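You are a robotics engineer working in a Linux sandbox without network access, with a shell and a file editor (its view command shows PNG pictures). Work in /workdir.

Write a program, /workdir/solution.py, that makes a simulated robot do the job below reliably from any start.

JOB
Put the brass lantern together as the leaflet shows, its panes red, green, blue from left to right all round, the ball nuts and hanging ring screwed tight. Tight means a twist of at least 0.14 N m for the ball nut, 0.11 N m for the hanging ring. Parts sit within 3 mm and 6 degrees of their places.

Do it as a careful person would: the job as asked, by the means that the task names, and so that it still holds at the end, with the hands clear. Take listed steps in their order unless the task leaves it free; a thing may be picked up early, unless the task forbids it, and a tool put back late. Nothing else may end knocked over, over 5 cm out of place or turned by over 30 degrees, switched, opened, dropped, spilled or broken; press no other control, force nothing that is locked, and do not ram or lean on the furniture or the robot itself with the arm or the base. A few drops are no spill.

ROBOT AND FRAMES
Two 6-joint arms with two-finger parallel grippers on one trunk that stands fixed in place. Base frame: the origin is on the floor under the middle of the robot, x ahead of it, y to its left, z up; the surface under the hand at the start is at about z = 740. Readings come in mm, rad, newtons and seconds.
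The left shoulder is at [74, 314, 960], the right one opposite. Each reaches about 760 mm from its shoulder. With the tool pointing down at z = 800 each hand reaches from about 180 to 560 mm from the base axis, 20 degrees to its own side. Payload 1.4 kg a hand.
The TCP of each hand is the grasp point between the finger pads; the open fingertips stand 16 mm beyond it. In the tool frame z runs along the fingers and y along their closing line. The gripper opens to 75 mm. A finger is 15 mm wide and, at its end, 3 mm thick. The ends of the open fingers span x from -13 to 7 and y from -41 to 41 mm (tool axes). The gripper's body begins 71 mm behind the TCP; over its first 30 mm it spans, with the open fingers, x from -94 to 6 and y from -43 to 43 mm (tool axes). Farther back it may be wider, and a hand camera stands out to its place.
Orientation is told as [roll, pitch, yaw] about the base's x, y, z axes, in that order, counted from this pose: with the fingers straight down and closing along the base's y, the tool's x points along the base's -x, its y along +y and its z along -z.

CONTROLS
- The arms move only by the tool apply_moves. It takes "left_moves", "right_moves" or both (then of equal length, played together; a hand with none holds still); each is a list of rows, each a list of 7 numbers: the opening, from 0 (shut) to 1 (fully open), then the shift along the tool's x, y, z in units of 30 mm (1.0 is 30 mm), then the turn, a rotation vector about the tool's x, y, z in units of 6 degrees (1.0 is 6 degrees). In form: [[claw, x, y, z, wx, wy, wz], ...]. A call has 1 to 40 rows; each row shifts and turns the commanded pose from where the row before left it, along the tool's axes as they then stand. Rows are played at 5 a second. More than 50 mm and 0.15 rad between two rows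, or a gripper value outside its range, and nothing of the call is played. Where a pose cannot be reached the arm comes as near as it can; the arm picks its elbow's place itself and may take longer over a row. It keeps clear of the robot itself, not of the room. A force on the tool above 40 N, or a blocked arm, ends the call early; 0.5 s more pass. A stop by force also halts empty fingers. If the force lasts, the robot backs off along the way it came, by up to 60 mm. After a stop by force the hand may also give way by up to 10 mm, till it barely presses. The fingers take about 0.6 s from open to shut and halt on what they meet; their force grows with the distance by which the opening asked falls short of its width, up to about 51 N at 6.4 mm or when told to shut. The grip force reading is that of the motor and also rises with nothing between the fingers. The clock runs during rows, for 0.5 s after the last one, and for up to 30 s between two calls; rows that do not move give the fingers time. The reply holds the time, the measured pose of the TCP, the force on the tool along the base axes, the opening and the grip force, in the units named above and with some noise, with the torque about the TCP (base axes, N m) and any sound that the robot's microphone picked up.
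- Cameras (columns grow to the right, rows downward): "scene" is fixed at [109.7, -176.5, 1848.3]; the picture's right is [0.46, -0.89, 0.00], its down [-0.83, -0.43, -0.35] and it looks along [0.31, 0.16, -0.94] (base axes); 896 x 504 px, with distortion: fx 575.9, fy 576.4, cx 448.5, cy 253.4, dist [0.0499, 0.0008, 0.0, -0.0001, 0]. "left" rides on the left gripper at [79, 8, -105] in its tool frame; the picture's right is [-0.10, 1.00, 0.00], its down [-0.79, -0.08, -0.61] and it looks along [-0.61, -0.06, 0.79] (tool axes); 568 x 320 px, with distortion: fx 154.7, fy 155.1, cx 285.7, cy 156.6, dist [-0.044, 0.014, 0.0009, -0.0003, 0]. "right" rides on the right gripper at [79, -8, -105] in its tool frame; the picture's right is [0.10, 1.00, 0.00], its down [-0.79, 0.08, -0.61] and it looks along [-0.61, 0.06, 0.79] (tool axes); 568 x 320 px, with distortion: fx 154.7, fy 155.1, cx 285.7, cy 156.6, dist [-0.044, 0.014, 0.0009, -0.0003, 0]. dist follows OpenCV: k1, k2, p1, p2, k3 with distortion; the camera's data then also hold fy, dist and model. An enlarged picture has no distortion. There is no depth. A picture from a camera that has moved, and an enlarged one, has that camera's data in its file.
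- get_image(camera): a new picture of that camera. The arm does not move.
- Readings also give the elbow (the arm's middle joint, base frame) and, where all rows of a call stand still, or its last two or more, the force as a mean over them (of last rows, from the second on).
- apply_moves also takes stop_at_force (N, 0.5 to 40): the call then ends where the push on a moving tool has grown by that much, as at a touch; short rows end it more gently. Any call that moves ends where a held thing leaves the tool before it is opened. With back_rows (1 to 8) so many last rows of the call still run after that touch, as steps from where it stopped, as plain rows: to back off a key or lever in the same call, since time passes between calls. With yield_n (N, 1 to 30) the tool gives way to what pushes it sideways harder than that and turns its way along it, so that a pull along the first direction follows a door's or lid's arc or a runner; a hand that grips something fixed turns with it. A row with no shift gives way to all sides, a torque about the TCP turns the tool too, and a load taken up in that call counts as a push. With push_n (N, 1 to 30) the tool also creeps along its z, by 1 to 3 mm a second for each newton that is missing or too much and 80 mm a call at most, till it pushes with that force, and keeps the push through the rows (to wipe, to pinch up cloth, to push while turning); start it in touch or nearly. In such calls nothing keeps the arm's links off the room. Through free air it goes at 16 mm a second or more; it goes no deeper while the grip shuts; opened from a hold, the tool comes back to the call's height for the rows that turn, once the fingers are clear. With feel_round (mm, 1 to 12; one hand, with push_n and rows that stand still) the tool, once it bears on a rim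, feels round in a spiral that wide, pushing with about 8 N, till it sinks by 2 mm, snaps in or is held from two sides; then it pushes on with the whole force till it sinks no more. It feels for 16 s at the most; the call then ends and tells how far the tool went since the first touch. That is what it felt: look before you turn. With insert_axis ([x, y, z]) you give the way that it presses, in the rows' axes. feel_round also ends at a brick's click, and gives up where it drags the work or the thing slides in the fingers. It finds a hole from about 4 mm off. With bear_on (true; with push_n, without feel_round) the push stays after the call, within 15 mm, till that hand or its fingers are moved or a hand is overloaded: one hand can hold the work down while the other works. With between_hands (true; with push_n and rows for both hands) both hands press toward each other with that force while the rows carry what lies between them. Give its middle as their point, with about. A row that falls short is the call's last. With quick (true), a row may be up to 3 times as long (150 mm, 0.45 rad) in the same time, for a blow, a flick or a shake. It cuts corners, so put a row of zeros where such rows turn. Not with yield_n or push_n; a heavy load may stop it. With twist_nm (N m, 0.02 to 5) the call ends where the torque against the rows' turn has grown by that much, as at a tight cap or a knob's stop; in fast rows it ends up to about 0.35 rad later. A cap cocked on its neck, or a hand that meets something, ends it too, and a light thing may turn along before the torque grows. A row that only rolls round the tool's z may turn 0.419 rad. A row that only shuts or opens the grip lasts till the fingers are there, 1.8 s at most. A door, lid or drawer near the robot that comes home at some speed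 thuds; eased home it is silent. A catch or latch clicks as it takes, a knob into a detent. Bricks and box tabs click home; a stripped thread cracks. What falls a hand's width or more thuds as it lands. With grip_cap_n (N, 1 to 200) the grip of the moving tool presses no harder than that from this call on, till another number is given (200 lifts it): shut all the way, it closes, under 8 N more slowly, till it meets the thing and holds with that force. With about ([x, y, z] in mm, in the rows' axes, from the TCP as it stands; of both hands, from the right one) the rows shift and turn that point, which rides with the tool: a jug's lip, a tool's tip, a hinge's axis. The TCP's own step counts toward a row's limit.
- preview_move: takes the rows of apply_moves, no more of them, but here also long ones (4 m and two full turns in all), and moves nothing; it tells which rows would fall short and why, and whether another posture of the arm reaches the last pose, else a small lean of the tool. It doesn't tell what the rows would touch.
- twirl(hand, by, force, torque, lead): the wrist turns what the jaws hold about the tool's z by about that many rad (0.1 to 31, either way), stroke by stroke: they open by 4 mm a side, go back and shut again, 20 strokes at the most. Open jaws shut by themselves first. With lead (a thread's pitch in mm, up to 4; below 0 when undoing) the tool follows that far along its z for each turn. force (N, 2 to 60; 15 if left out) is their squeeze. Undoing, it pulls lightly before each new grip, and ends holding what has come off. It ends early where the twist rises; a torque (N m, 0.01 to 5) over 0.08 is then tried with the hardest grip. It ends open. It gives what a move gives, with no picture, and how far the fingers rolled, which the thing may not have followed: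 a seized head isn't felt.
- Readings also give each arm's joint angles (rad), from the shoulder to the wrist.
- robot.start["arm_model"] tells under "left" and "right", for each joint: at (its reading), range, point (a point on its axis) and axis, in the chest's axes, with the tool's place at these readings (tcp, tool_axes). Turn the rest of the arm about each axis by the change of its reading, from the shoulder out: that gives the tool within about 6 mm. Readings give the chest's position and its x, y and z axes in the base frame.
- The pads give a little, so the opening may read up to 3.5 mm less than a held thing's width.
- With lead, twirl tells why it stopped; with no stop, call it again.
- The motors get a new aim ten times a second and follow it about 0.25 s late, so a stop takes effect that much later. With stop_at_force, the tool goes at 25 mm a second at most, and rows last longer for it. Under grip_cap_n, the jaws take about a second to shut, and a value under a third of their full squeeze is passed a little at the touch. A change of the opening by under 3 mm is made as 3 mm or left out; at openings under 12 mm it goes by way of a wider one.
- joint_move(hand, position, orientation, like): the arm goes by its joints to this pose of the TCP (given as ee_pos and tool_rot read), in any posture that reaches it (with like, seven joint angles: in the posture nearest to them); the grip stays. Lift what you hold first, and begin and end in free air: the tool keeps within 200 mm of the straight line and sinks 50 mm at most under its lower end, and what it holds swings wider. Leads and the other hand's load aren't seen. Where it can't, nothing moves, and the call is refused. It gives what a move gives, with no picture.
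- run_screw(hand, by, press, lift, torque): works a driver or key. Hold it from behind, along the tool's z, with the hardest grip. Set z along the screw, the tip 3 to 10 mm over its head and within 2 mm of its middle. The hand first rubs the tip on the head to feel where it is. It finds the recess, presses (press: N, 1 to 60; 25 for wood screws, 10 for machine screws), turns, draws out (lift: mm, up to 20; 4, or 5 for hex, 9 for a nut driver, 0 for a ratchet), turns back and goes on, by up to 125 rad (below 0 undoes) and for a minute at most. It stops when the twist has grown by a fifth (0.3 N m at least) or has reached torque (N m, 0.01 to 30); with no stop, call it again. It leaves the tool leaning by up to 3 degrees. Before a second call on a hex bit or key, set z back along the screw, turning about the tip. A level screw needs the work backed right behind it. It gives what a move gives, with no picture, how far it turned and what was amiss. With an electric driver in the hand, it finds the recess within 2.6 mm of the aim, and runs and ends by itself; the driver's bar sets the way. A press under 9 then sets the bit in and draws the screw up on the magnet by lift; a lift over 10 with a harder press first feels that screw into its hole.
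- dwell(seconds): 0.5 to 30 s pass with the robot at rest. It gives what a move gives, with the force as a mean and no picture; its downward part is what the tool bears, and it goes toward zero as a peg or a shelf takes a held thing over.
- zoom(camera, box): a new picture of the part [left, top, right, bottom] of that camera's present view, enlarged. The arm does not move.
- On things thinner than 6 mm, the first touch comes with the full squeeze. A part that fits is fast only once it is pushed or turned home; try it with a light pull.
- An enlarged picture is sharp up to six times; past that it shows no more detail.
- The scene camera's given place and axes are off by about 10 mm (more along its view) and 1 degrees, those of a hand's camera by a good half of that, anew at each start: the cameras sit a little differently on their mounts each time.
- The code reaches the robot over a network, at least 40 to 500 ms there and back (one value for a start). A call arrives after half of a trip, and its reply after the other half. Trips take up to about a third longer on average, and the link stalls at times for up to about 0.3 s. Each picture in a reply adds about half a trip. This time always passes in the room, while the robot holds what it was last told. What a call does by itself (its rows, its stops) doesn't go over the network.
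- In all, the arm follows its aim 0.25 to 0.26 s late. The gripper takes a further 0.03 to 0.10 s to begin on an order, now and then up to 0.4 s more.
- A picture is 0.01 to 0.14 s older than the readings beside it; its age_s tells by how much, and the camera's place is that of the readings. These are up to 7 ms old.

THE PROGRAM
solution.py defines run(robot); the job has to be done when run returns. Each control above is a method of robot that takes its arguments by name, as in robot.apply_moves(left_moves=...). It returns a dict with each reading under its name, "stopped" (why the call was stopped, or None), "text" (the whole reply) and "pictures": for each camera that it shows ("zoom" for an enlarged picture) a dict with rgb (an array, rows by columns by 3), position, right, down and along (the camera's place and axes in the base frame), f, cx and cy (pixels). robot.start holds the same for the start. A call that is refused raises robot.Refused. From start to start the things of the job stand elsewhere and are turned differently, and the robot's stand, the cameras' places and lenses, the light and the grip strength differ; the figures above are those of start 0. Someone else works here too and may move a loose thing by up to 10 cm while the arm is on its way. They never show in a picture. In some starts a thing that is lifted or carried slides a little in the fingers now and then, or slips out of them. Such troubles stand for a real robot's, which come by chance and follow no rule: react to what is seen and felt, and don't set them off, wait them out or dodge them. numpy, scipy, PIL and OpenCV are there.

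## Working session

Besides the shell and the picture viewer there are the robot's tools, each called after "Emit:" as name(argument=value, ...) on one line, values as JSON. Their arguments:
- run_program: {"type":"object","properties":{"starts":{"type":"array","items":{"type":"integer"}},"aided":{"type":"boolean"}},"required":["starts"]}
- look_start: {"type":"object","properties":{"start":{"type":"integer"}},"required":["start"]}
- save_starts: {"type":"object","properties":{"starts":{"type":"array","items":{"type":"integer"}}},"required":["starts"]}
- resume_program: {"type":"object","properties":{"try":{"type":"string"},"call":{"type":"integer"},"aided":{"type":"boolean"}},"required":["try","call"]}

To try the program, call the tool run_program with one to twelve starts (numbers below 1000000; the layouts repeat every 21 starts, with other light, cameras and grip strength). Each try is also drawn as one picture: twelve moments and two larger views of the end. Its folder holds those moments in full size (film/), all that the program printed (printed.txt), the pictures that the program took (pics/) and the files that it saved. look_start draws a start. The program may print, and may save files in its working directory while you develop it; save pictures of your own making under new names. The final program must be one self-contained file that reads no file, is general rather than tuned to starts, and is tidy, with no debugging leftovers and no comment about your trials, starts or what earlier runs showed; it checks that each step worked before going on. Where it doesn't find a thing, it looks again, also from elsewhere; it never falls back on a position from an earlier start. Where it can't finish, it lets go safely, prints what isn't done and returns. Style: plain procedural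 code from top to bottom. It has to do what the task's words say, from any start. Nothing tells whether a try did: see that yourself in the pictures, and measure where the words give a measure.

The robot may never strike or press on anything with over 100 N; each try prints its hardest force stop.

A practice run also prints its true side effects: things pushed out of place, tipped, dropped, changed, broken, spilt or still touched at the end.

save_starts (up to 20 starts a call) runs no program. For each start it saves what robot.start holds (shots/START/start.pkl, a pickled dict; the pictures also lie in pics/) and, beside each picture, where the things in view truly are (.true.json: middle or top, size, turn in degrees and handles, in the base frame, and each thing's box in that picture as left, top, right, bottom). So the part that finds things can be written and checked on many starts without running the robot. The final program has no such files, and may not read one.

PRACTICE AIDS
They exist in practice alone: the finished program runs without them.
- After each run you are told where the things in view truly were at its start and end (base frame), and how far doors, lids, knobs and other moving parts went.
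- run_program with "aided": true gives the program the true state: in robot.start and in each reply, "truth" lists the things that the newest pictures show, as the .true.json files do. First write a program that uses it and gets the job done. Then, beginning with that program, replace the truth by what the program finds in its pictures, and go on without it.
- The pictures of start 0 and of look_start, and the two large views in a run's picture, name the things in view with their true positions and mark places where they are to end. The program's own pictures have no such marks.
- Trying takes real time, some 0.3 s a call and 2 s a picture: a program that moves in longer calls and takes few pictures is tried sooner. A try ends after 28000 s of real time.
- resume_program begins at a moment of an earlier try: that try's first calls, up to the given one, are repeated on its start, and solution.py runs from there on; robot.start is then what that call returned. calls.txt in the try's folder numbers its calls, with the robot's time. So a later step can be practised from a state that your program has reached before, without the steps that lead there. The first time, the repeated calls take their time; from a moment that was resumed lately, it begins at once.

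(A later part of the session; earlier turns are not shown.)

Emit:
run_program(starts=[0])

```text
start 0: the program ran to its end; ended at 30 s after 29 calls; force stops 0; side effects: none; picture: runs/003_start0/film.png
truly, at the start (base frame, mm): lantern frame middle [530.0, 30.0, 818.0], turned -90.0 degrees; lantern pane middle [455.0, 360.0, 803.0], turned -90.0 degrees; lantern pane middle [455.0, 275.0, 803.0], turned -90.0 degrees; lantern pane middle [535.0, 360.0, 803.0], turned -90.0 degrees; lantern pane middle [455.0, 190.0, 803.0], turned -90.0 degrees; lantern pane middle [535.0, 275.0, 803.0], turned -90.0 degrees; lantern pane middle [535.0, 190.0, 803.0], turned -90.0 degrees; candle cup middle [476.0, -120.0, 760.0], turned -22.0 degrees; lantern candle middle [538.0, -120.0, 780.0], turned -90.0 degrees; crown plate middle [495.0, -388.0, 760.0], turned -90.0 degrees; lantern dome middle [495.0, -227.0, 795.0], turned -60.0 degrees; ball nut middle [450.0, 430.0, 762.0], turned -90.0 degrees; ball nut middle [364.0, 485.0, 750.0], turned -14.0 degrees; ball nut middle [538.0, 467.0, 759.0], turned 164.0 degrees; hanging ring middle [545.0, 516.0, 751.0], turned 66.0 degrees; lantern parts board middle [495.0, -280.0, 748.0], turned -90.0 degrees
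truly, at the end (base frame, mm): lantern frame middle [530.0, 30.0, 818.0], turned -90.0 degrees; lantern pane middle [455.0, 360.0, 803.0], turned -90.0 degrees; lantern pane middle [455.0, 275.0, 803.0], turned -90.0 degrees; lantern pane middle [535.0, 360.0, 803.0], turned -90.0 degrees; lantern pane middle [455.0, 190.0, 803.0], turned -90.0 degrees; lantern pane middle [535.0, 275.0, 803.0], turned -90.0 degrees; lantern pane middle [535.0, 190.0, 803.0], turned -90.0 degrees; candle cup middle [476.0, -120.0, 760.0], turned -22.0 degrees; lantern candle middle [538.0, -120.0, 780.0], turned -90.0 degrees; crown plate middle [495.0, -388.0, 760.0], turned -90.0 degrees; lantern dome middle [495.0, -227.0, 795.0], turned -60.0 degrees; ball nut middle [450.0, 430.0, 762.0], turned -90.0 degrees; ball nut middle [364.0, 485.0, 750.0], turned -14.0 degrees; ball nut middle [538.0, 467.0, 759.0], turned 164.0 degrees; hanging ring middle [545.0, 516.0, 751.0], turned 66.0 degrees; pane rack board middle [495.0, 330.0, 754.0], turned -90.0 degrees
, -0.8, -0.2]
left_moment: [-0.05, 0.08, -0.04]
left_grip_width: 74.9
left_finger_force: 0.2
left_joint angles: [0.29, 0.298, 0.0, 1.602, 1.239, 1.567, 0.288]
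left_elbow: [154.0, 272.0, 1211.9]
right_ee_pos: [293.3, -412.1, 981.7]
right_tool_rot: [-0.009, -0.002, -0.004]
right_wrist_force: [-0.5, -0.9, 0.5]
right_moment: [-0.03, 0.02, 0.02]
right_grip_width: 74.9
right_finger_force: 0.1
right_joint angles: [-0.38, 0.098, 0.0, 1.716, 1.323, 1.58, -0.375]
right_elbow: [102.0, -317.1, 1223.2]
chest position: [0.1, -0.2, 960.0]
chest axes: [[1.0, -0.0001, 0.0], [0.0001, 1.0, 0.0], [0.0, 0.0, 1.0]]
-- joint_move {'hand': 'left', 'position': [350, 200, 950], 'orientation': [0, 0, 0]} real 0.78 []
    17.2 [350.3, 199.1, 949.4] [-0.004, 0.0, -0.005] [0.291, 0.298, 0.0, 1.602, 1.239, 1.567, 0.286] [2.7, -1.7, 1.3] 74.9 None
-- joint_move {'hand': 'left', 'position': [351, 200, 950], 'orientation': [0, 0, 0]} real 0.47 []
    18.0 [350.3, 199.1, 949.4] [-0.004, 0.0, -0.004] [0.291, 0.298, 0.0, 1.602, 1.239, 1.567, 0.286] [2.5, -0.3, 0.7] 74.9 None
-- joint_move {'hand': 'left', 'position': [352, 200, 950], 'orientation': [0, 0, 0]} real 0.47 []
    18.8 [351.5, 199.1, 950.0] [-0.004, -0.002, -0.004] [0.291, 0.302, 0.0, 1.595, 1.243, 1.567, 0.286] [-2.3, 0.9, -0.9] 74.9 None
-- joint_move {'hand': 'left', 'position': [353, 200, 950], 'orientation': [0, 0, 0]} real 0.40 []
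    19.6 [352.9, 199.2, 950.3] [-0.005, -0.002, -0.004] [0.29, 0.305, 0.0, 1.588, 1.244, 1.567, 0.286] [-4.2, 0.9, -1.4] 74.9 None
-- get_image {'camera': 'left'} real 0.62 ['left']
    None None None None None None None
taken dict_keys(['stopped', 'text', 'taken', 'pictures'])
-- zoom {'camera': 'left', 'box': [200, 100, 380, 260]} real 0.49 ['zoom']
    None None None None None None None
1.95 times; it has an f, cx and cy of its own dict_keys(['stopped', 'text', '1.95 times; it has an f, cx and cy of its own', 'pictures'])
-- apply_moves {'left_moves': [[0, 0, 0, 0, 0, 0, 0]]} real 0.59 []
    21.1 [352.6, 199.5, 949.6] [-0.001, 0.002, -0.002] [0.288, 0.309, 0.0, 1.588, 1.246, 1.569, 0.286] [0.1, -0.1, -0.1] 0.0 None
-- zoom {'camera': 'left', 'box': [200, 100, 380, 260]} real 0.50 ['zoom']
    None None None None None None None
-- apply_moves {'left_moves': '...'} real 3.92 []
    29.8 [352.6, 199.5, 949.6] [-0.001, 0.002, -0.002] [0.288, 0.309, 0.0, 1.588, 1.246, 1.569, 0.286] [-0.8, 0.1, -1.2] 0.0 None
-- get_image {'camera': 'scene'} real 1.56 ['scene']
    None None None None None None None
```

```bash
cd /workdir; d=$(ls -d runs/* | tail -1); cat $d/printed.txt; ls $d $d/pics
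```

```text
/workdir/runs/003_start0 2
-- apply_moves {'left_moves': [[1, 0, 0, 0, 0, 0, 0]]} real 0.48 []
    0.8 [219.1, 507.8, 983.2] [0.01, -0.002, 0.004] [-0.794, 0.061, 0.0, 1.751, 1.321, 1.578, -0.791] [-0.1, -0.1, -0.3] 74.9 None
t: 0.8
left_ee_pos: [219.1, 507.8, 983.2]
left_tool_rot: [0.01, -0.002, 0.004]
left_wrist_force: [-0.1, -0.1, -0.3]
left_mean force: [-0.27, 0.0, -0.24]
left_moment: [0.0, 0.02, 0.0]
left_grip_width: 74.9
left_finger_force: 0.0
left_joint angles: [-0.794, 0.061, 0.0, 1.751, 1.321, 1.578, -0.791]
left_elbow: [85.0, 326.0, 1224.1]
right_ee_pos: [293.6, -411.8, 981.8]
right_tool_rot: [-0.011, -0.002, -0.004]
right_wrist_force: [0.2, -0.3, 0.3]
right_mean force: [0.25, -0.16, 0.19]
right_moment: [0.01, -0.02, -0.01]
right_grip_width: 74.9
right_finger_force: 0.1
right_joint angles: [-0.379, 0.098, 0.0, 1.716, 1.323, 1.58, -0.375]
right_elbow: [102.9, -316.8, 1222.8]
left joints allow a turn about the tool's z of: [1.222, -2.967]
chest position: [0.1, -0.2, 960.0]
chest axes: [[1.0, 0.0, 0.0], [0.0, 1.0, 0.0], [0.0, 0.0, 1.0]]
-- apply_moves {'left_moves': [[1, 0, 0, 0, 0, 0, 0]]} real 0.44 []
    1.6 [219.1, 507.8, 983.2] [0.01, -0.002, 0.004] [-0.794, 0.061, 0.0, 1.751, 1.321, 1.578, -0.791] [0.7, 0.0, -0.2] 74.9 None
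-- apply_moves {'left_moves': [[1, -1, 0, 0, 0, 0, 0], [1, -1, 0, 0, 0, 0, 0], [1, -1, 0, 0, 0, 0, 0]]} real 0.65 []
    2.8 [308.5, 508.1, 983.4] [0.009, -0.005, 0.0] [-0.616, 0.328, 0.0, 1.429, 1.377, 1.576, -0.616] [-5.4, -3.3, -2.3] 74.9 None
-- apply_moves {'left_moves': [[1, 0, 0, 0, 0, 0, 0]]} real 0.38 []
    3.6 [309.3, 508.2, 983.4] [0.01, -0.005, 0.0] [-0.616, 0.328, 0.0, 1.426, 1.375, 1.576, -0.616] [-2.0, -1.6, -1.6] 74.9 None
-- dwell {'seconds': 1} real 0.86 []
    5.2 [309.4, 508.2, 983.4] [0.01, -0.005, 0.0] [-0.616, 0.328, 0.0, 1.426, 1.375, 1.576, -0.616] [-2.2, -2.4, -1.1] 74.9 None
t: 5.2
left_ee_pos: [309.4, 508.2, 983.4]
left_tool_rot: [0.01, -0.005, 0.0]
left_wrist_force: [-2.2, -2.4, -1.1]
left_mean force: [-2.27, -1.68, -1.3]
left_moment: [-0.04, -0.02, -0.04]
left_grip_width: 74.9
left_finger_force: 0.0
left_joint angles: [-0.616, 0.328, 0.0, 1.426, 1.375, 1.576, -0.616]
left_elbow: [145.9, 361.0, 1209.9]
right_ee_pos: [293.5, -411.9, 981.7]
right_tool_rot: [-0.011, -0.002, -0.004]
right_wrist_force: [1.3, -0.7, 0.8]
right_mean force: [0.46, -0.31, 0.59]
right_moment: [-0.01, 0.03, 0.02]
right_grip_width: 74.9
right_finger_force: 0.0
right_joint angles: [-0.379, 0.098, 0.0, 1.716, 1.323, 1.58, -0.375]
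right_elbow: [102.9, -316.8, 1222.8]
chest position: [0.1, -0.2, 960.0]
chest axes: [[1.0, 0.0, 0.0], [0.0, 1.0, 0.0], [0.0, 0.0, 1.0]]
-- apply_moves {'left_moves': [[1, 0, -0.03333333333333333, 0, 0, 0, 0]]} real 0.89 []
    6.0 [309.5, 507.6, 983.4] [0.009, -0.005, 0.0] [-0.613, 0.328, 0.0, 1.428, 1.375, 1.576, -0.613] [-1.0, 0.1, -0.6] 74.9 None
-- apply_moves {'left_moves': [[1, 0, -0.03333333333333333, 0, 0, 0, 0]]} real 0.46 []
    6.8 [309.6, 506.3, 983.5] [0.009, -0.003, 0.0] [-0.611, 0.328, 0.0, 1.428, 1.379, 1.576, -0.609] [0.9, 1.2, -0.3] 74.9 None
-- apply_moves {'left_moves': [[1, 0, -0.03333333333333333, 0, 0, 0, 0]]} real 0.39 []
    7.6 [308.9, 505.9, 982.9] [0.007, -0.002, 0.0] [-0.611, 0.326, 0.0, 1.433, 1.377, 1.576, -0.611] [1.1, 2.5, 0.3] 74.9 None
-- apply_moves {'left_moves': [[1, 0, -0.03333333333333333, 0, 0, 0, 0]]} real 0.39 []
    8.4 [309.4, 504.8, 983.0] [0.007, -0.002, 0.0] [-0.607, 0.326, 0.0, 1.431, 1.379, 1.576, -0.607] [1.1, 0.5, -1.0] 74.9 None
-- apply_moves {'left_moves': [[1, 0, -0.03333333333333333, 0, 0, 0, 0]]} real 0.39 []
    9.2 [308.8, 503.3, 983.1] [0.007, -0.002, 0.0] [-0.604, 0.321, 0.0, 1.438, 1.377, 1.576, -0.604] [2.6, 3.0, 0.9] 74.9 None
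-- apply_moves {'left_moves': [[1, 0, -0.03333333333333333, 0, 0, 0, 0]]} real 0.40 []
    10.0 [309.1, 502.1, 982.6] [0.007, -0.002, 0.0] [-0.602, 0.321, 0.0, 1.442, 1.375, 1.576, -0.6] [2.7, 2.2, 1.2] 74.9 None
-- apply_moves {'left_moves': [[1, 0, 0, -0.03333333333333333, 0, 0, 0]]} real 0.43 []
    10.8 [309.5, 501.8, 983.5] [0.007, -0.002, 0.0] [-0.6, 0.319, 0.0, 1.438, 1.379, 1.576, -0.6] [0.5, 1.3, -1.6] 74.9 None
-- apply_moves {'left_moves': [[1, 0, 0, -0.03333333333333333, 0, 0, 0]]} real 0.87 []
    11.7 [309.5, 501.8, 983.5] [0.007, -0.002, 0.0] [-0.6, 0.319, 0.0, 1.438, 1.379, 1.576, -0.6] [-0.1, 0.6, -0.9] 74.9 None
-- apply_moves {'left_moves': [[1, 0, 0, -0.03333333333333333, 0, 0, 0]]} real 0.43 []
    12.4 [309.3, 501.9, 986.2] [0.009, -0.005, -0.002] [-0.6, 0.318, 0.0, 1.431, 1.384, 1.576, -0.6] [-1.6, -0.6, -0.9] 74.9 None
-- apply_moves {'left_moves': [[1, 0, 0, -0.03333333333333333, 0, 0, 0]]} real 0.42 []
    13.3 [309.0, 501.6, 986.4] [0.009, -0.004, -0.002] [-0.6, 0.316, 0.0, 1.431, 1.386, 1.576, -0.6] [-0.1, 0.1, -1.8] 74.9 None
-- apply_moves {'left_moves': [[1, 0, 0, -0.03333333333333333, 0, 0, 0]]} real 0.40 []
    14.1 [309.5, 501.4, 987.7] [0.009, -0.005, -0.002] [-0.6, 0.318, 0.0, 1.424, 1.391, 1.576, -0.6] [-0.9, -0.3, -1.1] 74.9 None
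-- apply_moves {'left_moves': [[1, 0, 0, -0.03333333333333333, 0, 0, 0]]} real 0.41 []
    14.9 [309.1, 501.1, 987.9] [0.009, -0.004, -0.002] [-0.6, 0.316, 0.0, 1.424, 1.393, 1.576, -0.6] [0.2, 1.2, -0.3] 74.9 None
-- preview_move {'left_moves': [[1, -10, 0, 0, 0, 0, 0]]} real 0.14 []
    None None None None None None None
left hand would fall short: row 1 (row 1: joint 4 at its end (1 is at the shoulder); short by 221.0 mm and 0.0 rad; no clear posture reaches the last pose from here) dict_keys(['stopped', 'text', 'left hand would fall short', 'pictures'])
-- joint_move {'hand': 'left', 'position': [350, 200, 950], 'orientation': [0, 0, 0]} real 0.84 []
    16.4 [350.6, 199.3, 949.4] [-0.004, -0.002, -0.004] [0.29, 0.298, 0.0, 1.602, 1.239, 1.567, 0.288] [3.5, -0.8, -0.2] 74.9 None
t: 16.4
left_ee_pos: [350.6, 199.3, 949.4]
left_tool_rot: [-0.004, -0.002, -0.004]
left_wrist_force: [3.5, -0.8, -0.2]
left_moment: [-0.05, 0.08, -0.04]
left_grip_width: 74.9
left_finger_force: 0.2
left_joint angles: [0.29, 0.298, 0.0, 1.602, 1.239, 1.567, 0.288]
left_elbow: [154.0, 272.0, 1211.9]
right_ee_pos: [293.3, -412.1, 981.7]
right_tool_rot: [-0.009, -0.002, -0.004]
right_wrist_force: [-0.5, -0.9, 0.5]
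right_moment: [-0.03, 0.02, 0.02]
right_grip_width: 74.9
right_finger_force: 0.1
right_joint angles: [-0.38, 0.098, 0.0, 1.716, 1.323, 1.58, -0.375]
right_elbow: [102.0, -317.1, 1223.2]
chest position: [0.1, -0.2, 960.0]
chest axes: [[1.0, -0.0001, 0.0], [0.0001, 1.0, 0.0], [0.0, 0.0, 1.0]]
-- joint_move {'hand': 'left', 'position': [350, 200, 950], 'orientation': [0, 0, 0]} real 0.78 []
    17.2 [350.3, 199.1, 949.4] [-0.004, 0.0, -0.005] [0.291, 0.298, 0.0, 1.602, 1.239, 1.567, 0.286] [2.7, -1.7, 1.3] 74.9 None
-- joint_move {'hand': 'left', 'position': [351, 200, 950], 'orientation': [0, 0, 0]} real 0.47 []
    18.0 [350.3, 199.1, 949.4] [-0.004, 0.0, -0.004] [0.291, 0.298, 0.0, 1.602, 1.239, 1.567, 0.286] [2.5, -0.3, 0.7] 74.9 None
-- joint_move {'hand': 'left', 'position': [352, 200, 950], 'orientation': [0, 0, 0]} real 0.47 []
    18.8 [351.5, 199.1, 950.0] [-0.004, -0.002, -0.004] [0.291, 0.302, 0.0, 1.595, 1.243, 1.567, 0.286] [-2.3, 0.9, -0.9] 74.9 None
-- joint_move {'hand': 'left', 'position': [353, 200, 950], 'orientation': [0, 0, 0]} real 0.40 []
    19.6 [352.9, 199.2, 950.3] [-0.005, -0.002, -0.004] [0.29, 0.305, 0.0, 1.588, 1.244, 1.567, 0.286] [-4.2, 0.9, -1.4] 74.9 None
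-- get_image {'camera': 'left'} real 0.62 ['left']
    None None None None None None None
taken dict_keys(['stopped', 'text', 'taken', 'pictures'])
-- zoom {'camera': 'left', 'box': [200, 100, 380, 260]} real 0.49 ['zoom']
    None None None None None None None
1.95 times; it has an f, cx and cy of its own dict_keys(['stopped', 'text', '1.95 times; it has an f, cx and cy of its own', 'pictures'])
-- apply_moves {'left_moves': [[0, 0, 0, 0, 0, 0, 0]]} real 0.59 []
    21.1 [352.6, 199.5, 949.6] [-0.001, 0.002, -0.002] [0.288, 0.309, 0.0, 1.588, 1.246, 1.569, 0.286] [0.1, -0.1, -0.1] 0.0 None
-- zoom {'camera': 'left', 'box': [200, 100, 380, 260]} real 0.50 ['zoom']
    None None None None None None None
-- apply_moves {'left_moves': '...'} real 3.92 []
    29.8 [352.6, 199.5, 949.6] [-0.001, 0.002, -0.002] [0.288, 0.309, 0.0, 1.588, 1.246, 1.569, 0.286] [-0.8, 0.1, -1.2] 0.0 None
-- get_image {'camera': 'scene'} real 1.56 ['scene']
    None None None None None None None
runs/003_start0:
calls.txt
film
film.png
pics
printed.txt
solution.py

runs/003_start0/pics:
000_left.json
000_left.png
000_right.json
000_right.png
000_scene.json
000_scene.png
027_left.json
027_left.png
028_zoom.json
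028_zoom.png
030_zoom.json
030_zoom.png
033_scene.json
033_scene.png
```

```bash
cd /workdir; mkdir -p dev; python3 - <<'E'
import cv2,numpy as np
d='runs/003_start0/pics/'
a=cv2.imread(d+'027_left.png');b=cv2.imread(d+'028_zoom.png');c=cv2.imread(d+'030_zoom.png')
print(a.shape,b.shape,c.shape)
h=max(a.shape[0],b.shape[0])
f=lambda x:cv2.resize(x,(852,480))
cv2.imwrite('/tmp/a.png',np.vstack([np.hstack([f(a),f(b)]),np.hstack([f(c),f(cv2.imread(d+'033_scene.png'))])]))
E
cat runs/003_start0/pics/028_zoom.json runs/003_start0/pics/027_left.json; cat runs/003_start0/calls.txt | tail -8
```

```text
(320, 568, 3) (319, 568, 3) (319, 568, 3)
{"position": [273.7, 208.0, 1054.6], "right": [0.1012, 0.9948, -0.0049], "down": [0.7851, -0.0767, 0.6146], "along": [0.6111, -0.066, -0.7888], "f": 301.9, "cx": 275.0, "cy": 112.5, "age_s": 0.038}{"position": [273.6, 208.0, 1054.6], "right": [0.1012, 0.9948, -0.0049], "down": [0.7852, -0.0768, 0.6145], "along": [0.6109, -0.066, -0.7889], "f": 154.7, "cx": 285.7, "cy": 156.6, "fy": 155.1, "dist": [-0.044, 0.014, 0.0009, -0.0003, 0], "model": "radial", "age_s": 0.032}22 18.8 s joint_move
23 19.6 s joint_move
24 19.7 s get_image
25 19.8 s zoom
26 21.1 s apply_moves
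27 21.2 s zoom
28 29.8 s apply_moves
29 29.9 s get_image
```

View /tmp/a.png

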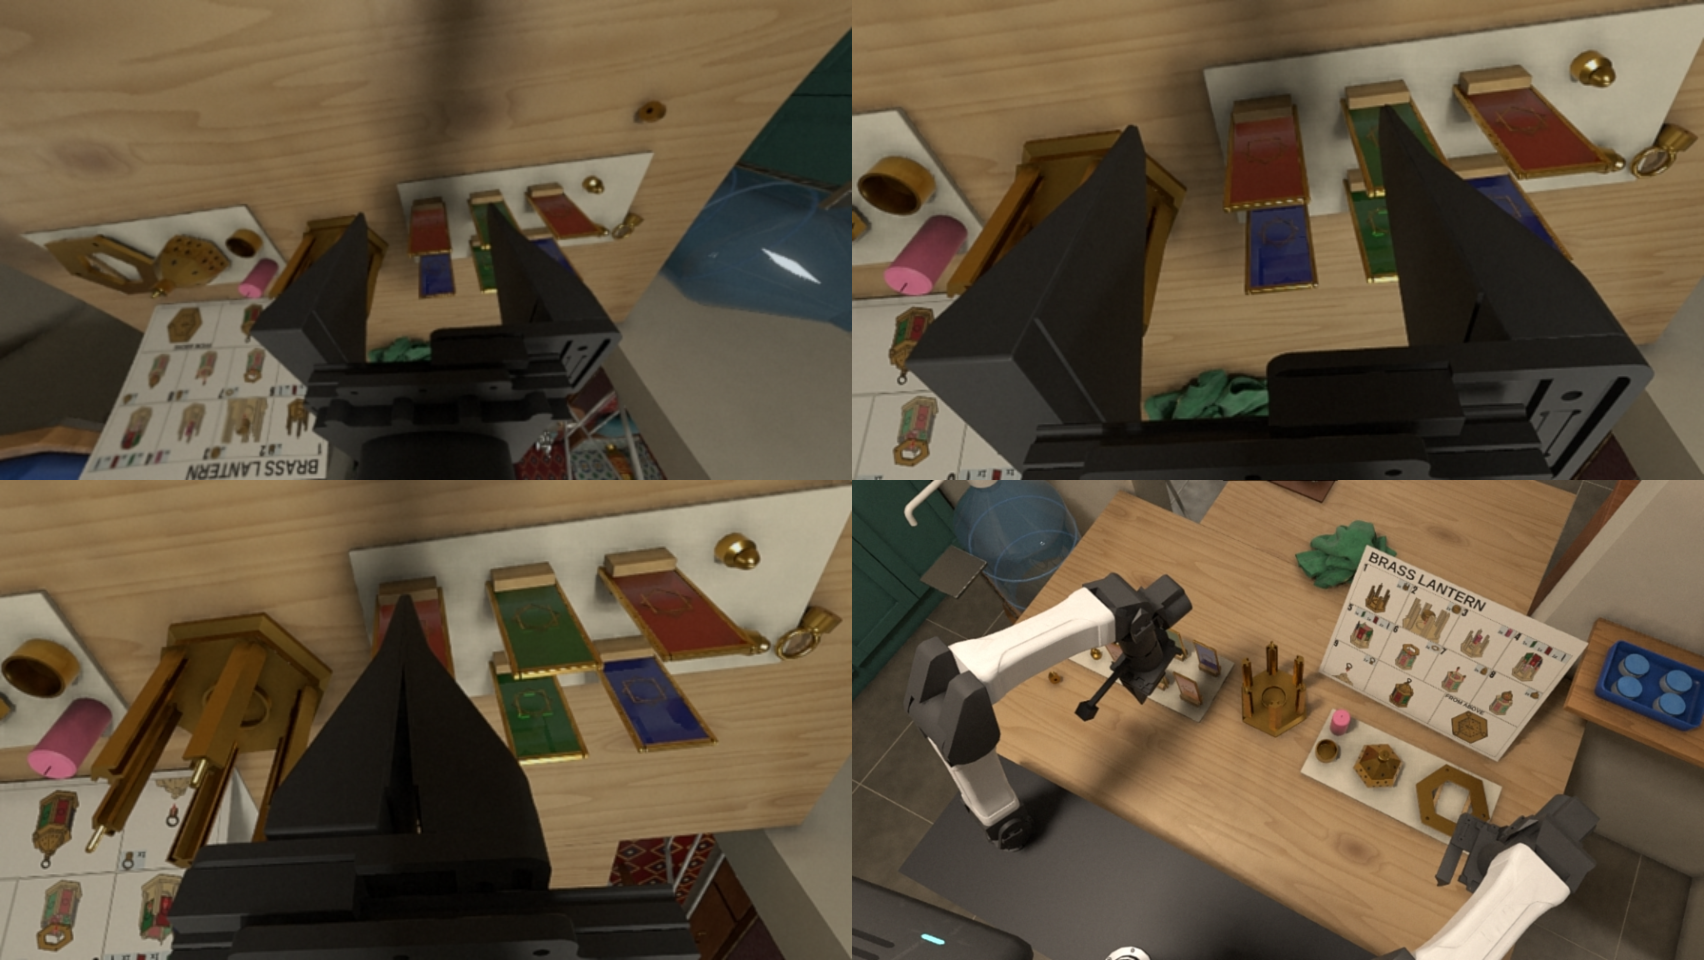

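```bash
cd /workdir/dev; cat > k0.py <<'E'
import numpy as np,pickle,cv2
from scipy.spatial.transform import Rotation as Ro
def rot(v): return Ro.from_rotvec(v).as_matrix()
def fk(m,q):
    T=np.eye(4)
    for i in range(7):
        a=np.array(m['axis'][i]);p=np.array(m['point'][i])
        R=rot(a*(q[i]-m['at'][i]));M=np.eye(4);M[:3,:3]=R;M[:3,3]=p-R@p
        T=T@M
    E=np.eye(4);E[:3,:3]=np.array(m['tool_axes']).T;E[:3,3]=m['tcp']
    T=T@E;T[2,3]+=960;return T
if __name__=='__main__':
  np.set_printoptions(precision=4,suppress=True)
  for s in (0,1,10,19):
    st=pickle.load(open(f'../shots/{s}/start.pkl','rb'))
    for h in('left','right'):
        m=st['arm_model'][h]
        q=np.array([0,0,0,np.pi/2,np.pi/2,np.pi/2,0])
        T=np.eye(4);out=[]
        for i in range(7):
            a=np.array(m['axis'][i]);p=np.array(m['point'][i])
            out.append(((T[:3,:3]@p+T[:3,3]).round(1).tolist(),(T[:3,:3]@a).round(3).tolist()))
            R=rot(a*(q[i]-m['at'][i]));M=np.eye(4);M[:3,:3]=R;M[:3,3]=p-R@p
            T=T@M
        if s<2: print(s,h,out,fk(m,q))
        P=st['pictures'][h];Tt=fk(m,st[h+'_joint angles'])
        print(Tt[:3,:3].T@(P['position']-Tt[:3,3]),Tt[:3,:3].T@P['along'],P['f'],P['cx'],P['cy'],P['dist'])
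    print(fk(st['arm_model']['left'],[0.29,0.298,0,1.602,1.239,1.567,0.288])[:3,3])
  ims=[]
  for s in range(8):
    st=pickle.load(open(f'../shots/{s}/start.pkl','rb'))
    ims.append(cv2.resize(st['pictures']['left']['rgb'][110:320,140:440,::-1],None,fx=1.5,fy=1.5))
  cv2.imwrite('/tmp/a.png',np.vstack([np.hstack(ims[:4]),np.hstack(ims[4:])]))
E
python3 k0.py; pip list 2>/dev/null | head -40; which gcc cc
```

```text
0 left [([60.0, 300.0, -40.9], [0.0, 0.0, -1.0]), ([79.9, 300.0, 0.0], [-0.0, 1.0, 0.0]), ([79.9, 300.0, 0.0], [0.0, 0.0, 0.0]), ([80.0, 300.0, 264.0], [-0.0, 1.0, 0.0]), ([325.0, 300.0, 324.0], [-0.0, 1.0, -0.0]), ([364.5, 299.9, 249.9], [1.0, 0.0, -0.0]), ([325.0, 300.1, 214.7], [0.0, -0.0, 1.0])] [[  -1.       -0.0001   -0.0002  280.9963]
 [  -0.0001    1.        0.      300.0785]
 [   0.0002    0.       -1.     1043.686 ]
 [   0.        0.        0.        1.    ]]
[  78.4693    8.1621 -104.6674] [-0.6108 -0.0606  0.7895] 154.7 285.7 156.6 [-0.044   0.014   0.0009 -0.0003  0.    ]
0 right [([60.0, -300.0, -40.9], [0.0, 0.0, 1.0]), ([80.0, -300.0, 0.0], [0.0, 1.0, 0.0]), ([80.0, -300.0, 0.0], [0.0, 0.0, 0.0]), ([80.0, -300.0, 264.0], [0.0, 1.0, -0.0]), ([325.0, -300.0, 324.0], [0.0, 1.0, -0.0]), ([364.5, -300.0, 250.0], [-1.0, -0.0, -0.0]), ([325.0, -300.0, 214.7], [0.0, 0.0, -1.0])] [[  -1.       -0.        0.0001  281.0174]
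 [  -0.        1.        0.     -299.9278]
 [  -0.        0.       -1.     1043.7158]
 [   0.        0.        0.        1.    ]]
[  79.7907   -8.7107 -104.9436] [-0.6107  0.0601  0.7896] 154.7 285.7 156.6 [-0.044   0.014   0.0009 -0.0003  0.    ]
[350.6196 199.6646 949.5391]
1 left [([60.0, 300.0, -40.9], [0.0, 0.0, -1.0]), ([80.0, 300.0, 0.0], [0.0, 1.0, 0.0]), ([80.0, 300.0, 0.0], [0.0, 0.0, 0.0]), ([80.0, 300.0, 264.0], [0.0, 1.0, 0.0]), ([325.0, 299.9, 324.0], [0.0, 1.0, 0.0]), ([364.5, 300.0, 250.0], [1.0, -0.0, -0.0]), ([325.0, 300.0, 214.7], [0.0, 0.0, 1.0])] [[  -1.       -0.0001   -0.0001  281.0345]
 [  -0.        1.       -0.      299.9222]
 [   0.0001   -0.       -1.     1043.6881]
 [   0.        0.        0.        1.    ]]
[  78.7625    7.6571 -104.4708] [-0.61   -0.0595  0.7901] 154.7 285.7 156.6 [-0.044   0.014   0.0009 -0.0003  0.    ]
1 right [([60.0, -300.0, -40.9], [0.0, 0.0, 1.0]), ([80.0, -300.0, 0.0], [0.0, 1.0, 0.0]), ([80.0, -300.0, 0.0], [0.0, 0.0, 0.0]), ([80.0, -300.0, 264.0], [0.0, 1.0, 0.0]), ([325.0, -300.0, 324.0], [0.0, 1.0, -0.0]), ([364.5, -300.0, 250.0], [-1.0, 0.0, -0.0]), ([324.9, -300.0, 214.8], [0.0, 0.0, -1.0])] [[  -1.        0.        0.0001  280.9774]
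 [   0.        1.        0.     -299.9939]
 [  -0.       -0.0001   -1.     1043.7057]
 [   0.        0.        0.        1.    ]]
[  80.5825   -7.0264 -105.0621] [-0.6104  0.0609  0.7898] 154.7 285.7 156.6 [-0.044   0.014   0.0009 -0.0003  0.    ]
[350.6442 199.4954 949.5772]
[  78.6428    7.9903 -104.4611] [-0.6102 -0.0623  0.7898] 154.7 285.7 156.6 [-0.044   0.014   0.0009 -0.0003  0.    ]
[  79.8989   -8.3866 -104.5611] [-0.6095  0.0567  0.7907] 154.7 285.7 156.6 [-0.044   0.014   0.0009 -0.0003  0.    ]
[350.5397 199.6089 949.6273]
[  78.6205    6.9589 -104.1326] [-0.6069 -0.0604  0.7925] 154.7 285.7 156.6 [-0.044   0.014   0.0009 -0.0003  0.    ]
[  79.9934   -6.7422 -104.8617] [-0.6085  0.0591  0.7914] 154.7 285.7 156.6 [-0.044   0.014   0.0009 -0.0003  0.    ]
[350.618  199.5408 949.5752]which: no gcc in (/usr/local/sbin:/usr/local/bin:/usr/sbin:/usr/bin:/sbin:/bin)
which: no cc in (/usr/local/sbin:/usr/local/bin:/usr/sbin:/usr/bin:/sbin:/bin)
```

View /tmp/a.png

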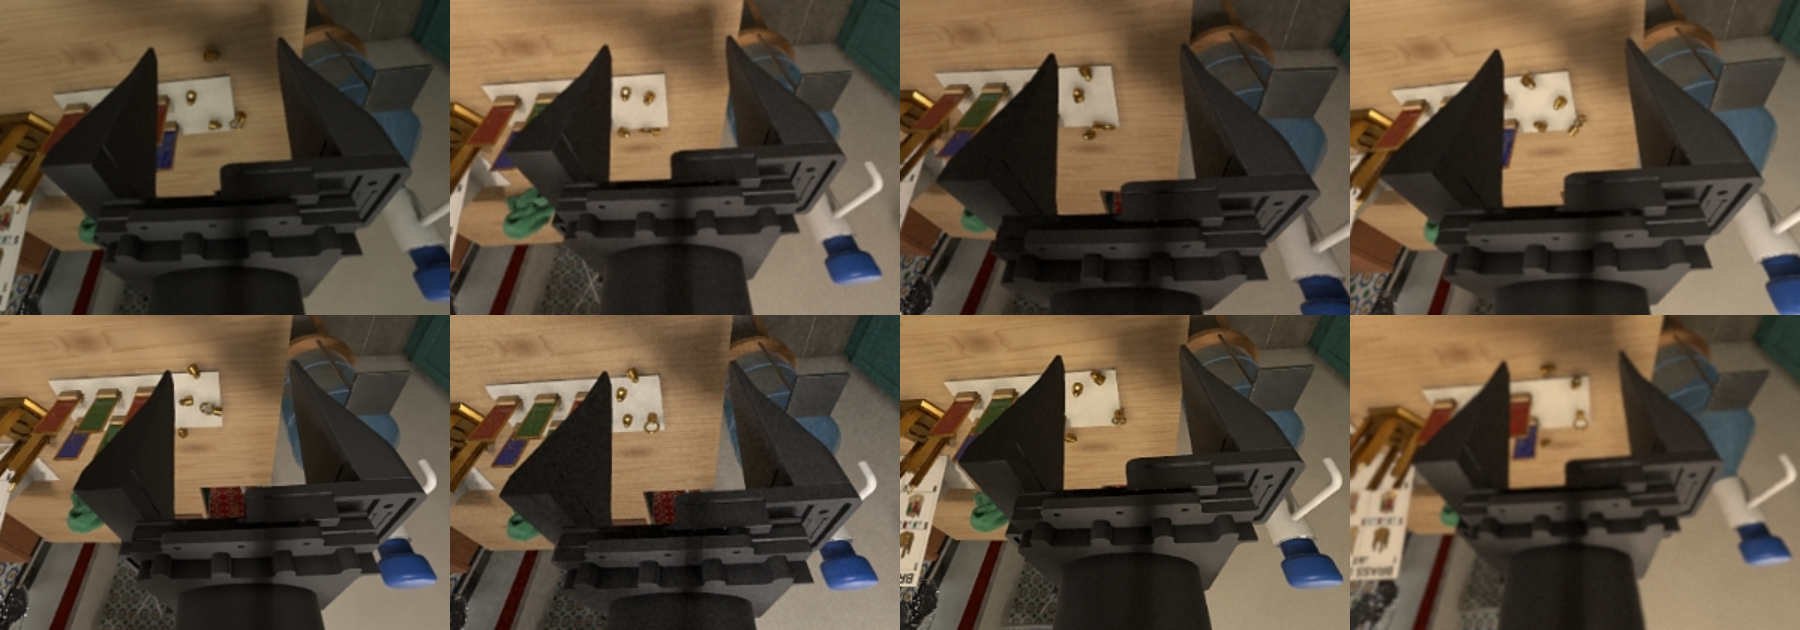

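```bash
cd /workdir/dev; cat > base0.py <<'E'
import numpy as np, cv2, pickle, time
from scipy.spatial.transform import Rotation
np.set_printoptions(precision=2,suppress=True,linewidth=200)
def rot(v): return cv2.Rodrigues(np.asarray(v,float))[0]
def rotvec(R): return Rotation.from_matrix(R).as_rotvec()
def pose(p=(0,0,0),R=None):
    T=np.eye(4);T[:3,3]=p
    if R is not None:T[:3,:3]=R
    return T
def inv(T): return pose(-T[:3,:3].T@T[:3,3],T[:3,:3].T)
def unit(v): v=np.asarray(v,float);return v/np.linalg.norm(v)
def app(T,P): return np.asarray(P,float)@T[:3,:3].T+T[:3,3]
DOWN=np.diag([-1.,1,-1])
def rpy(r,p,y): return rot([0,0,y])@rot([0,p,0])@rot([r,0,0])@DOWN
SIDE={'left':1,'right':-1}
LO=np.array([-2.583,-1.536,0.035,-1.536,0.035,-2.059]);HI=np.array([3.019,2.059,3.054,1.536,3.107,2.059])
def chain(hand,q):
    s=SIDE[hand];h=np.pi/2
    T=pose([60,300*s,960],rot([0,0,-s*q[0]]));out=[T]
    T=T@pose([20,0,0],rot([0,q[1],0]));out.append(T)
    T=T@pose([0,0,264],rot([0,q[2]-h,0]));out.append(T)
    T=T@pose([245,0,60],rot([0,q[3]-h,0]));out.append(T)
    T=T@pose([0,0,-74],rot([s*(q[4]-h),0,0]));out.append(T)
    T=T@pose([0,0,-35.3],rot([0,0,s*q[5]]));out.append(T)
    out.append(T@pose([-44,0,-131],DOWN))
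    return out
def fk(hand,q): return chain(hand,q)[-1]
def ik(hand,T):
    s=SIDE[hand];h=np.pi/2
    W=app(T,[-44,0,-166.3])-[60,300*s,960]
    a=np.arctan2(W[1],W[0]);R=rot([0,0,-a])@T[:3,:3];z=R[:,2]
    pitch=np.arctan2(-z[0],-z[2]);side=np.arcsin(np.clip(z[1],-1,1))
    r=np.hypot(W[0],W[1])-20+74*np.sin(pitch);v=W[2]+74*np.cos(pitch)
    L=np.hypot(245,60);d=np.hypot(r,v);c=(d*d-264**2-L*L)/(2*264*L)
    if abs(c)>1:return None
    b=np.arccos(c);q2=np.arctan2(r,v)-np.arctan2(L*np.sin(b),264+L*c);q3=b+np.arctan2(60,245)
    M=(rot([0,pitch,0])@rot([side,0,0])).T@R@DOWN
    return np.array([-s*a,q2,q3,pitch+np.pi-q2-q3,h+s*side,s*np.arctan2(M[1,0],M[0,0])])
def ok(q,m=0.03): return q is not None and (q>LO+m).all() and (q<HI-m).all()
class Dev:
    def __init__(s,robot):
        s.r=robot;s.last=robot.start;s.log=[];s.cmd={h:s.read(h) for h in SIDE};s.claw={h:1. for h in SIDE}
    def read(s,h): return pose(s.last[h+'_ee_pos'],rpy(*s.last[h+'_tool_rot']))
    def q(s,h): return np.delete(s.last[h+'_joint angles'],2)
    def path(s,h,Ts,**k):
        for i in range(0,len(Ts),40):
            rows=[];C=s.cmd[h]
            for T in Ts[i:i+40]:
                D=inv(C)@T;rows.append([s.claw[h],*(D[:3,3]/30),*(rotvec(D[:3,:3])/np.radians(6))]);C=T
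            rows=[[float(x) for x in r] for r in rows]
            s.last=s.r.apply_moves(**{h+'_moves':rows},**k);s.cmd[h]=C
            if s.last['stopped']:
                print('STOP',s.last['stopped']);s.cmd[h]=s.read(h);break
        return s.last
    def line(s,h,T,step=40,**k):
        C=s.cmd[h];w=rotvec(C[:3,:3].T@T[:3,:3]);d=T[:3,3]-C[:3,3]
        n=int(max(np.linalg.norm(d)/step,np.linalg.norm(w)/0.12*40/step))+1
        return s.path(h,[pose(C[:3,3]+d*(i+1)/n,C[:3,:3]@rot(w*(i+1)/n)) for i in range(n)],**k)
    def jgo(s,h,T,**k):
        q0=ik(h,s.cmd[h]);q1=ik(h,T);assert ok(q1,0),q1
        n=1
        while True:
            Ts=[fk(h,q0+(q1-q0)*i/n) for i in range(n+1)]
            if all(np.linalg.norm(a[:3,3]-b[:3,3])<45 and np.linalg.norm(rotvec(a[:3,:3].T@b[:3,:3]))<0.14 for a,b in zip(Ts,Ts[1:])):break
            n+=1
        return s.path(h,Ts[1:]+[T],**k)
    def grip(s,h,v,n=1,**k):
        s.claw[h]=v;return s.path(h,[s.cmd[h]]*n,**k)
    def pic(s,cam,box=None,tag=''):
        r=s.r.get_image(camera=cam) if box is None else s.r.zoom(camera=cam,box=[float(b) for b in box])
        P=dict(list(r['pictures'].values())[0]);P.update(cam=cam,tag=tag,state={k:v for k,v in s.last.items() if k not in('pictures','text','arm_model')},truth=r.get('truth'),cmd={h:s.cmd[h].copy() for h in SIDE})
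        s.log.append(P);return P
    def zoom_at(s,cam,X,rad,tag=''):
        if cam=='scene':P=s.r.start['pictures']['scene'];C=campose(P)
        else:P=s.r.start['pictures'][cam];C=s.read(cam)@mount(s.r.start,cam)
        x=app(inv(C),X);u=P['f']*x[:2]/x[2]+[P['cx'],P['cy']];H,W=P['rgb'].shape[:2]
        hh=max(P['f']*rad/x[2],H/12);ww=hh*W/H
        if hh>H/2:return s.pic(cam,None,tag)
        u=np.clip(u,[ww,hh],[W-ww,H-hh])
        return s.pic(cam,[u[0]-ww,u[1]-hh,u[0]+ww,u[1]+hh],tag)
    def save(s):pickle.dump(s.log,open('log.pkl','wb'))
def campose(P):
    R=np.array([P['right'],P['down'],P['along']]).T;U,_,V=np.linalg.svd(R);return pose(P['position'],U@V)
def mount(st,h): return inv(pose(st[h+'_ee_pos'],rpy(*st[h+'_tool_rot'])))@campose(st['pictures'][h])
def look_pose(h,X,dist,az,el,roll=0):
    """tool pose such that the ray through the upper middle of the picture hits X; az: direction in which the tool's -x points"""
    R=rpy(roll,el,az);ray=R@unit([-0.25,0,1]);cam=np.array(X)-ray*dist
    return pose(cam-R@[79,8*SIDE[h],-105],R)
E
python3 - <<'E'
import sys;sys.path.insert(0,'.')
from base0 import *
import k0
st=pickle.load(open('../shots/0/start.pkl','rb'))
rng=np.random.default_rng(0)
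for h in SIDE:
  for i in range(4):
    q=rng.uniform([-1,0,.5,-1,.5,-2],[1,1,2,1.5,2.5,2])
    print(np.abs(fk(h,q)-k0.fk(st['arm_model'][h],np.insert(q,2,0))).max(),np.abs(ik(h,fk(h,q))-q).max())
# table corners
P=st['pictures']['scene'];C=campose(P)
for u in [(87,258),(278,13),(575,500),(700,470),(780,250),(650,315),(490,203),(682,291)]:
    d=C[:3,:3]@[(u[0]-P['cx'])/P['f'],(u[1]-P['cy'])/P['f'],1];print(u,C[:3,3]+d*(740-C[2,3])/d[2])
E
cat > ../dev/e1.py <<'E'
def run(robot):
    d=Dev(robot);rng=np.random.default_rng(1)
    tr={t['name']:t for t in robot.start['truth']};F=np.array(tr['lantern frame']['centre'])
    try:
        for h in SIDE:
            for v in (1,.7,.4,0,1):
                d.grip(h,v);d.pic(h,[170,100,400,230],'finger');
                if v in(0,1):d.pic(h,None,'finger')
        for h in SIDE:
            n=0;home=d.cmd[h]
            while n<22:
                X=F+[0,150*SIDE[h],-20];az=rng.uniform(-2,2);el=rng.uniform(-1.1,.1);ro=rng.uniform(-.5,.5);dist=rng.uniform(250,380)
                T=look_pose(h,X,dist,az,el,ro);q=ik(h,T)
                if not ok(q,.05):continue
                q0=ik(h,d.cmd[h]);bad=False
                for a in np.linspace(0,1,10):
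                    pts=app(fk(h,q0+(q-q0)*a),[[0,41,16],[0,-41,16],[-94,43,-71],[-94,-43,-71],[100,0,-105]])
                    if pts[:,2].min()<925 or pts[:,0].max()>600 or (pts[:,1]*SIDE[h]).min()<-130 or pts[:,0].min()<120: bad=True
                if bad:continue
                n+=1;d.jgo(h,T);d.pic(h,None,'cal');d.zoom_at(h,F,130,'calz')
                print(h,q,d.q(h)-q,d.read(h)[:3,3]-T[:3,3])
            d.jgo(h,home)
        for X,r in((F,110),(F+[-40,245,-20],150),(F+[-35,-150,-40],60),(F+[-35,-257,-20],80),(F+[-35,-418,-60],100)):d.zoom_at('scene',X,r,'scene')
    finally:d.save()
E
cat base0.py e1.py > ../solution.py
```

```text
0.14593247003097076 6.283185307179591
0.05046120284112021 4.440892098500626e-16
0.07988957725433465 6.661338147750939e-16
0.10047610200399504 1.7763568394002505e-15
0.07902084073680271 5.551115123125783e-16
0.07293531859409086 8.881784197001252e-16
0.058982346103448435 6.661338147750939e-16
0.09564370084558504 8.881784197001252e-16
(87, 258) [124.82 667.3  740.  ]
(278, 13) [838.42 673.51 740.  ]
(575, 500) [ 167.89 -398.91  740.  ]
(700, 470) [ 318.13 -578.74  740.  ]
(780, 250) [ 800.33 -585.57  740.  ]
(650, 315) [ 546.62 -397.17  740.  ]
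(490, 203) [619.32  -9.29 740.  ]
(682, 291) [ 622.98 -436.49  740.  ]
```

Emit:
run_program(starts=[0,2], aided=true)

```text
start 0: the simulator could not run this start; take another

start 2: the program ran to its end; ended at 189 s after 165 calls; force stops 0; side effects: none; picture: runs/004_start2/film.png
truly, at the start (base frame, mm): lantern frame middle [530.0, -70.0, 818.0], turned -90.0 degrees; lantern pane middle [455.0, 260.0, 803.0], turned -90.0 degrees; lantern pane middle [455.0, 175.0, 803.0], turned -90.0 degrees; lantern pane middle [535.0, 260.0, 803.0], turned -90.0 degrees; lantern pane middle [455.0, 90.0, 803.0], turned -90.0 degrees; lantern pane middle [535.0, 175.0, 803.0], turned -90.0 degrees; lantern pane middle [535.0, 90.0, 803.0], turned -90.0 degrees; candle cup middle [454.0, -217.0, 760.0], turned -89.0 degrees; lantern candle middle [540.0, -215.0, 780.0], turned -89.0 degrees; crown plate middle [502.0, -484.0, 760.0], turned -89.0 degrees; lantern dome middle [499.0, -323.0, 795.0], turned -59.0 degrees; ball nut middle [468.0, 341.0, 759.0], turned -87.0 degrees; ball nut middle [423.0, 367.0, 759.0], turned -90.0 degrees; ball nut middle [602.0, 335.0, 751.0], turned 26.0 degrees; hanging ring middle [569.0, 378.0, 755.0], turned 145.0 degrees; lantern parts board middle [500.0, -376.0, 748.0], turned -89.0 degrees
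truly, at the end (base frame, mm): lantern frame middle [530.0, -70.0, 818.0], turned -90.0 degrees; lantern pane middle [455.0, 260.0, 803.0], turned -90.0 degrees; lantern pane middle [455.0, 175.0, 803.0], turned -90.0 degrees; lantern pane middle [535.0, 260.0, 803.0], turned -90.0 degrees; lantern pane middle [455.0, 90.0, 803.0], turned -90.0 degrees; lantern pane middle [535.0, 175.0, 803.0], turned -90.0 degrees; lantern pane middle [535.0, 90.0, 803.0], turned -90.0 degrees; candle cup middle [454.0, -217.0, 760.0], turned -89.0 degrees; lantern candle middle [540.0, -215.0, 780.0], turned -89.0 degrees; crown plate middle [502.0, -484.0, 760.0], turned -89.0 degrees; lantern dome middle [499.0, -323.0, 795.0], turned -59.0 degrees; ball nut middle [468.0, 341.0, 759.0], turned -87.0 degrees; ball nut middle [423.0, 367.0, 759.0], turned -90.0 degrees; ball nut middle [602.0, 335.0, 751.0], turned 26.0 degrees; hanging ring middle [569.0, 378.0, 755.0], turned 145.0 degrees; lantern parts board middle [500.0, -376.0, 748.0], turned -89.0 degrees
5  1.11  1.99 -0.17] [ 0.   -0.    0.01 -0.    0.01  0.  ] [-0.82  1.09 -1.61]
left [ 0.2   0.43  1.17  1.21  1.21 -0.53] [ 0.   -0.    0.   -0.    0.01  0.01] [-0.58  0.37  0.91]
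left [ 0.44  0.11  1.62  0.91  1.51 -0.65] [-0.    0.    0.    0.01 -0.    0.  ] [-2.15  0.78 -1.09]
left [0.73 0.53 1.24 1.06 2.07 0.82] [ 0.   -0.    0.01 -0.    0.    0.  ] [-1.37 -0.22 -1.72]
right [ 0.33 -0.07  1.89  0.87  1.67 -1.58] [-0.    0.    0.    0.   -0.01  0.  ] [-0.32 -0.35 -0.4 ]
right [ 0.58 -0.38  2.41  0.38  2.06  0.43] [-0.    0.   -0.01  0.   -0.   -0.  ] [0.65 0.99 0.29]
right [-0.33 -0.01  1.92  0.81  0.94 -0.49] [-0.01 -0.   -0.   -0.   -0.   -0.  ] [ 0.54 -1.76  1.11]
right [-0.22 -0.02  1.86  0.86  1.06 -0.72] [-0.    0.01 -0.01  0.01 -0.   -0.  ] [ 0.94 -0.38 -0.23]
right [ 0.11 -0.09  1.9   0.76  1.49 -0.  ] [ 0.    0.01 -0.01  0.   -0.   -0.  ] [0.72 0.56 0.2 ]
right [0.06 0.57 1.18 1.17 1.55 1.11] [ 0.    0.   -0.    0.   -0.01 -0.  ] [-0.48  1.85  0.53]
right [ 0.27  0.38  1.45  1.01  1.56 -1.  ] [-0.  0. -0.  0. -0.  0.] [-0.01 -0.34 -0.2 ]
right [ 0.2   0.3   1.27  1.23  1.57 -0.2 ] [-0.  0. -0. -0.  0. -0.] [ 0.27 -0.03 -0.81]
right [ 0.46 -0.38  2.29  0.52  1.93  0.55] [-0.    0.   -0.01  0.   -0.01 -0.  ] [0.62 0.84 0.6 ]
right [-0.35  0.02  2.    0.75  0.85 -1.32] [ 0.    0.   -0.01  0.01  0.   -0.  ] [-0.08 -0.46  1.43]
right [ 0.48  0.55  0.97  1.44  1.88 -0.36] [ 0.    0.   -0.01 -0.   -0.01 -0.  ] [0.05 2.49 0.72]
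right [0.78 0.11 1.82 0.93 2.31 1.  ] [-0.    0.   -0.    0.   -0.01 -0.  ] [-0.26  0.58  0.12]
right [-0.07  0.46  1.33  1.05  1.23  0.09] [-0.   -0.    0.   -0.   -0.    0.01] [-0.64  0.29  0.68]
right [ 0.3   0.15  1.55  1.05  1.65 -0.68] [-0.  0. -0.  0. -0.  0.] [0.79 0.81 0.03]
right [-0.3   0.41  1.29  1.34  0.96 -1.45] [ 0.   -0.01 -0.   -0.    0.    0.01] [0.12 0.16 2.54]
right [-0.19  0.04  1.72  1.02  1.1  -1.25] [-0.    0.   -0.01  0.01 -0.   -0.01] [-0.77  0.09  0.62]
right [0.15 0.72 0.9  1.42 1.71 1.6 ] [-0.   -0.    0.01 -0.   -0.   -0.  ] [-0.62  0.14  0.13]
right [0.08 0.15 1.53 1.06 1.52 0.91] [ 0.    0.   -0.   -0.    0.01  0.01] [ 0.76 -0.08 -0.72]
right [0.48 0.28 1.5  1.06 2.04 1.17] [-0.   -0.01  0.01 -0.01 -0.   -0.01] [-0.03 -0.81  1.47]
right [ 0.23 -0.04  1.85  0.8   1.69  0.67] [-0. -0.  0. -0. -0. -0.] [ 0.11 -1.65 -0.17]
right [-0.33  0.15  1.87  0.83  0.83 -1.43] [ 0. -0. -0.  0.  0.  0.] [-0.27  0.61  0.94]
right [-0.31  0.3   1.66  0.97  0.84 -1.29] [-0.  0. -0.  0. -0. -0.] [ 0.44 -0.61  0.53]
```

```bash
cd /workdir; ls runs
```

```text
002_start0
003_start0
004_start0
004_start2
```

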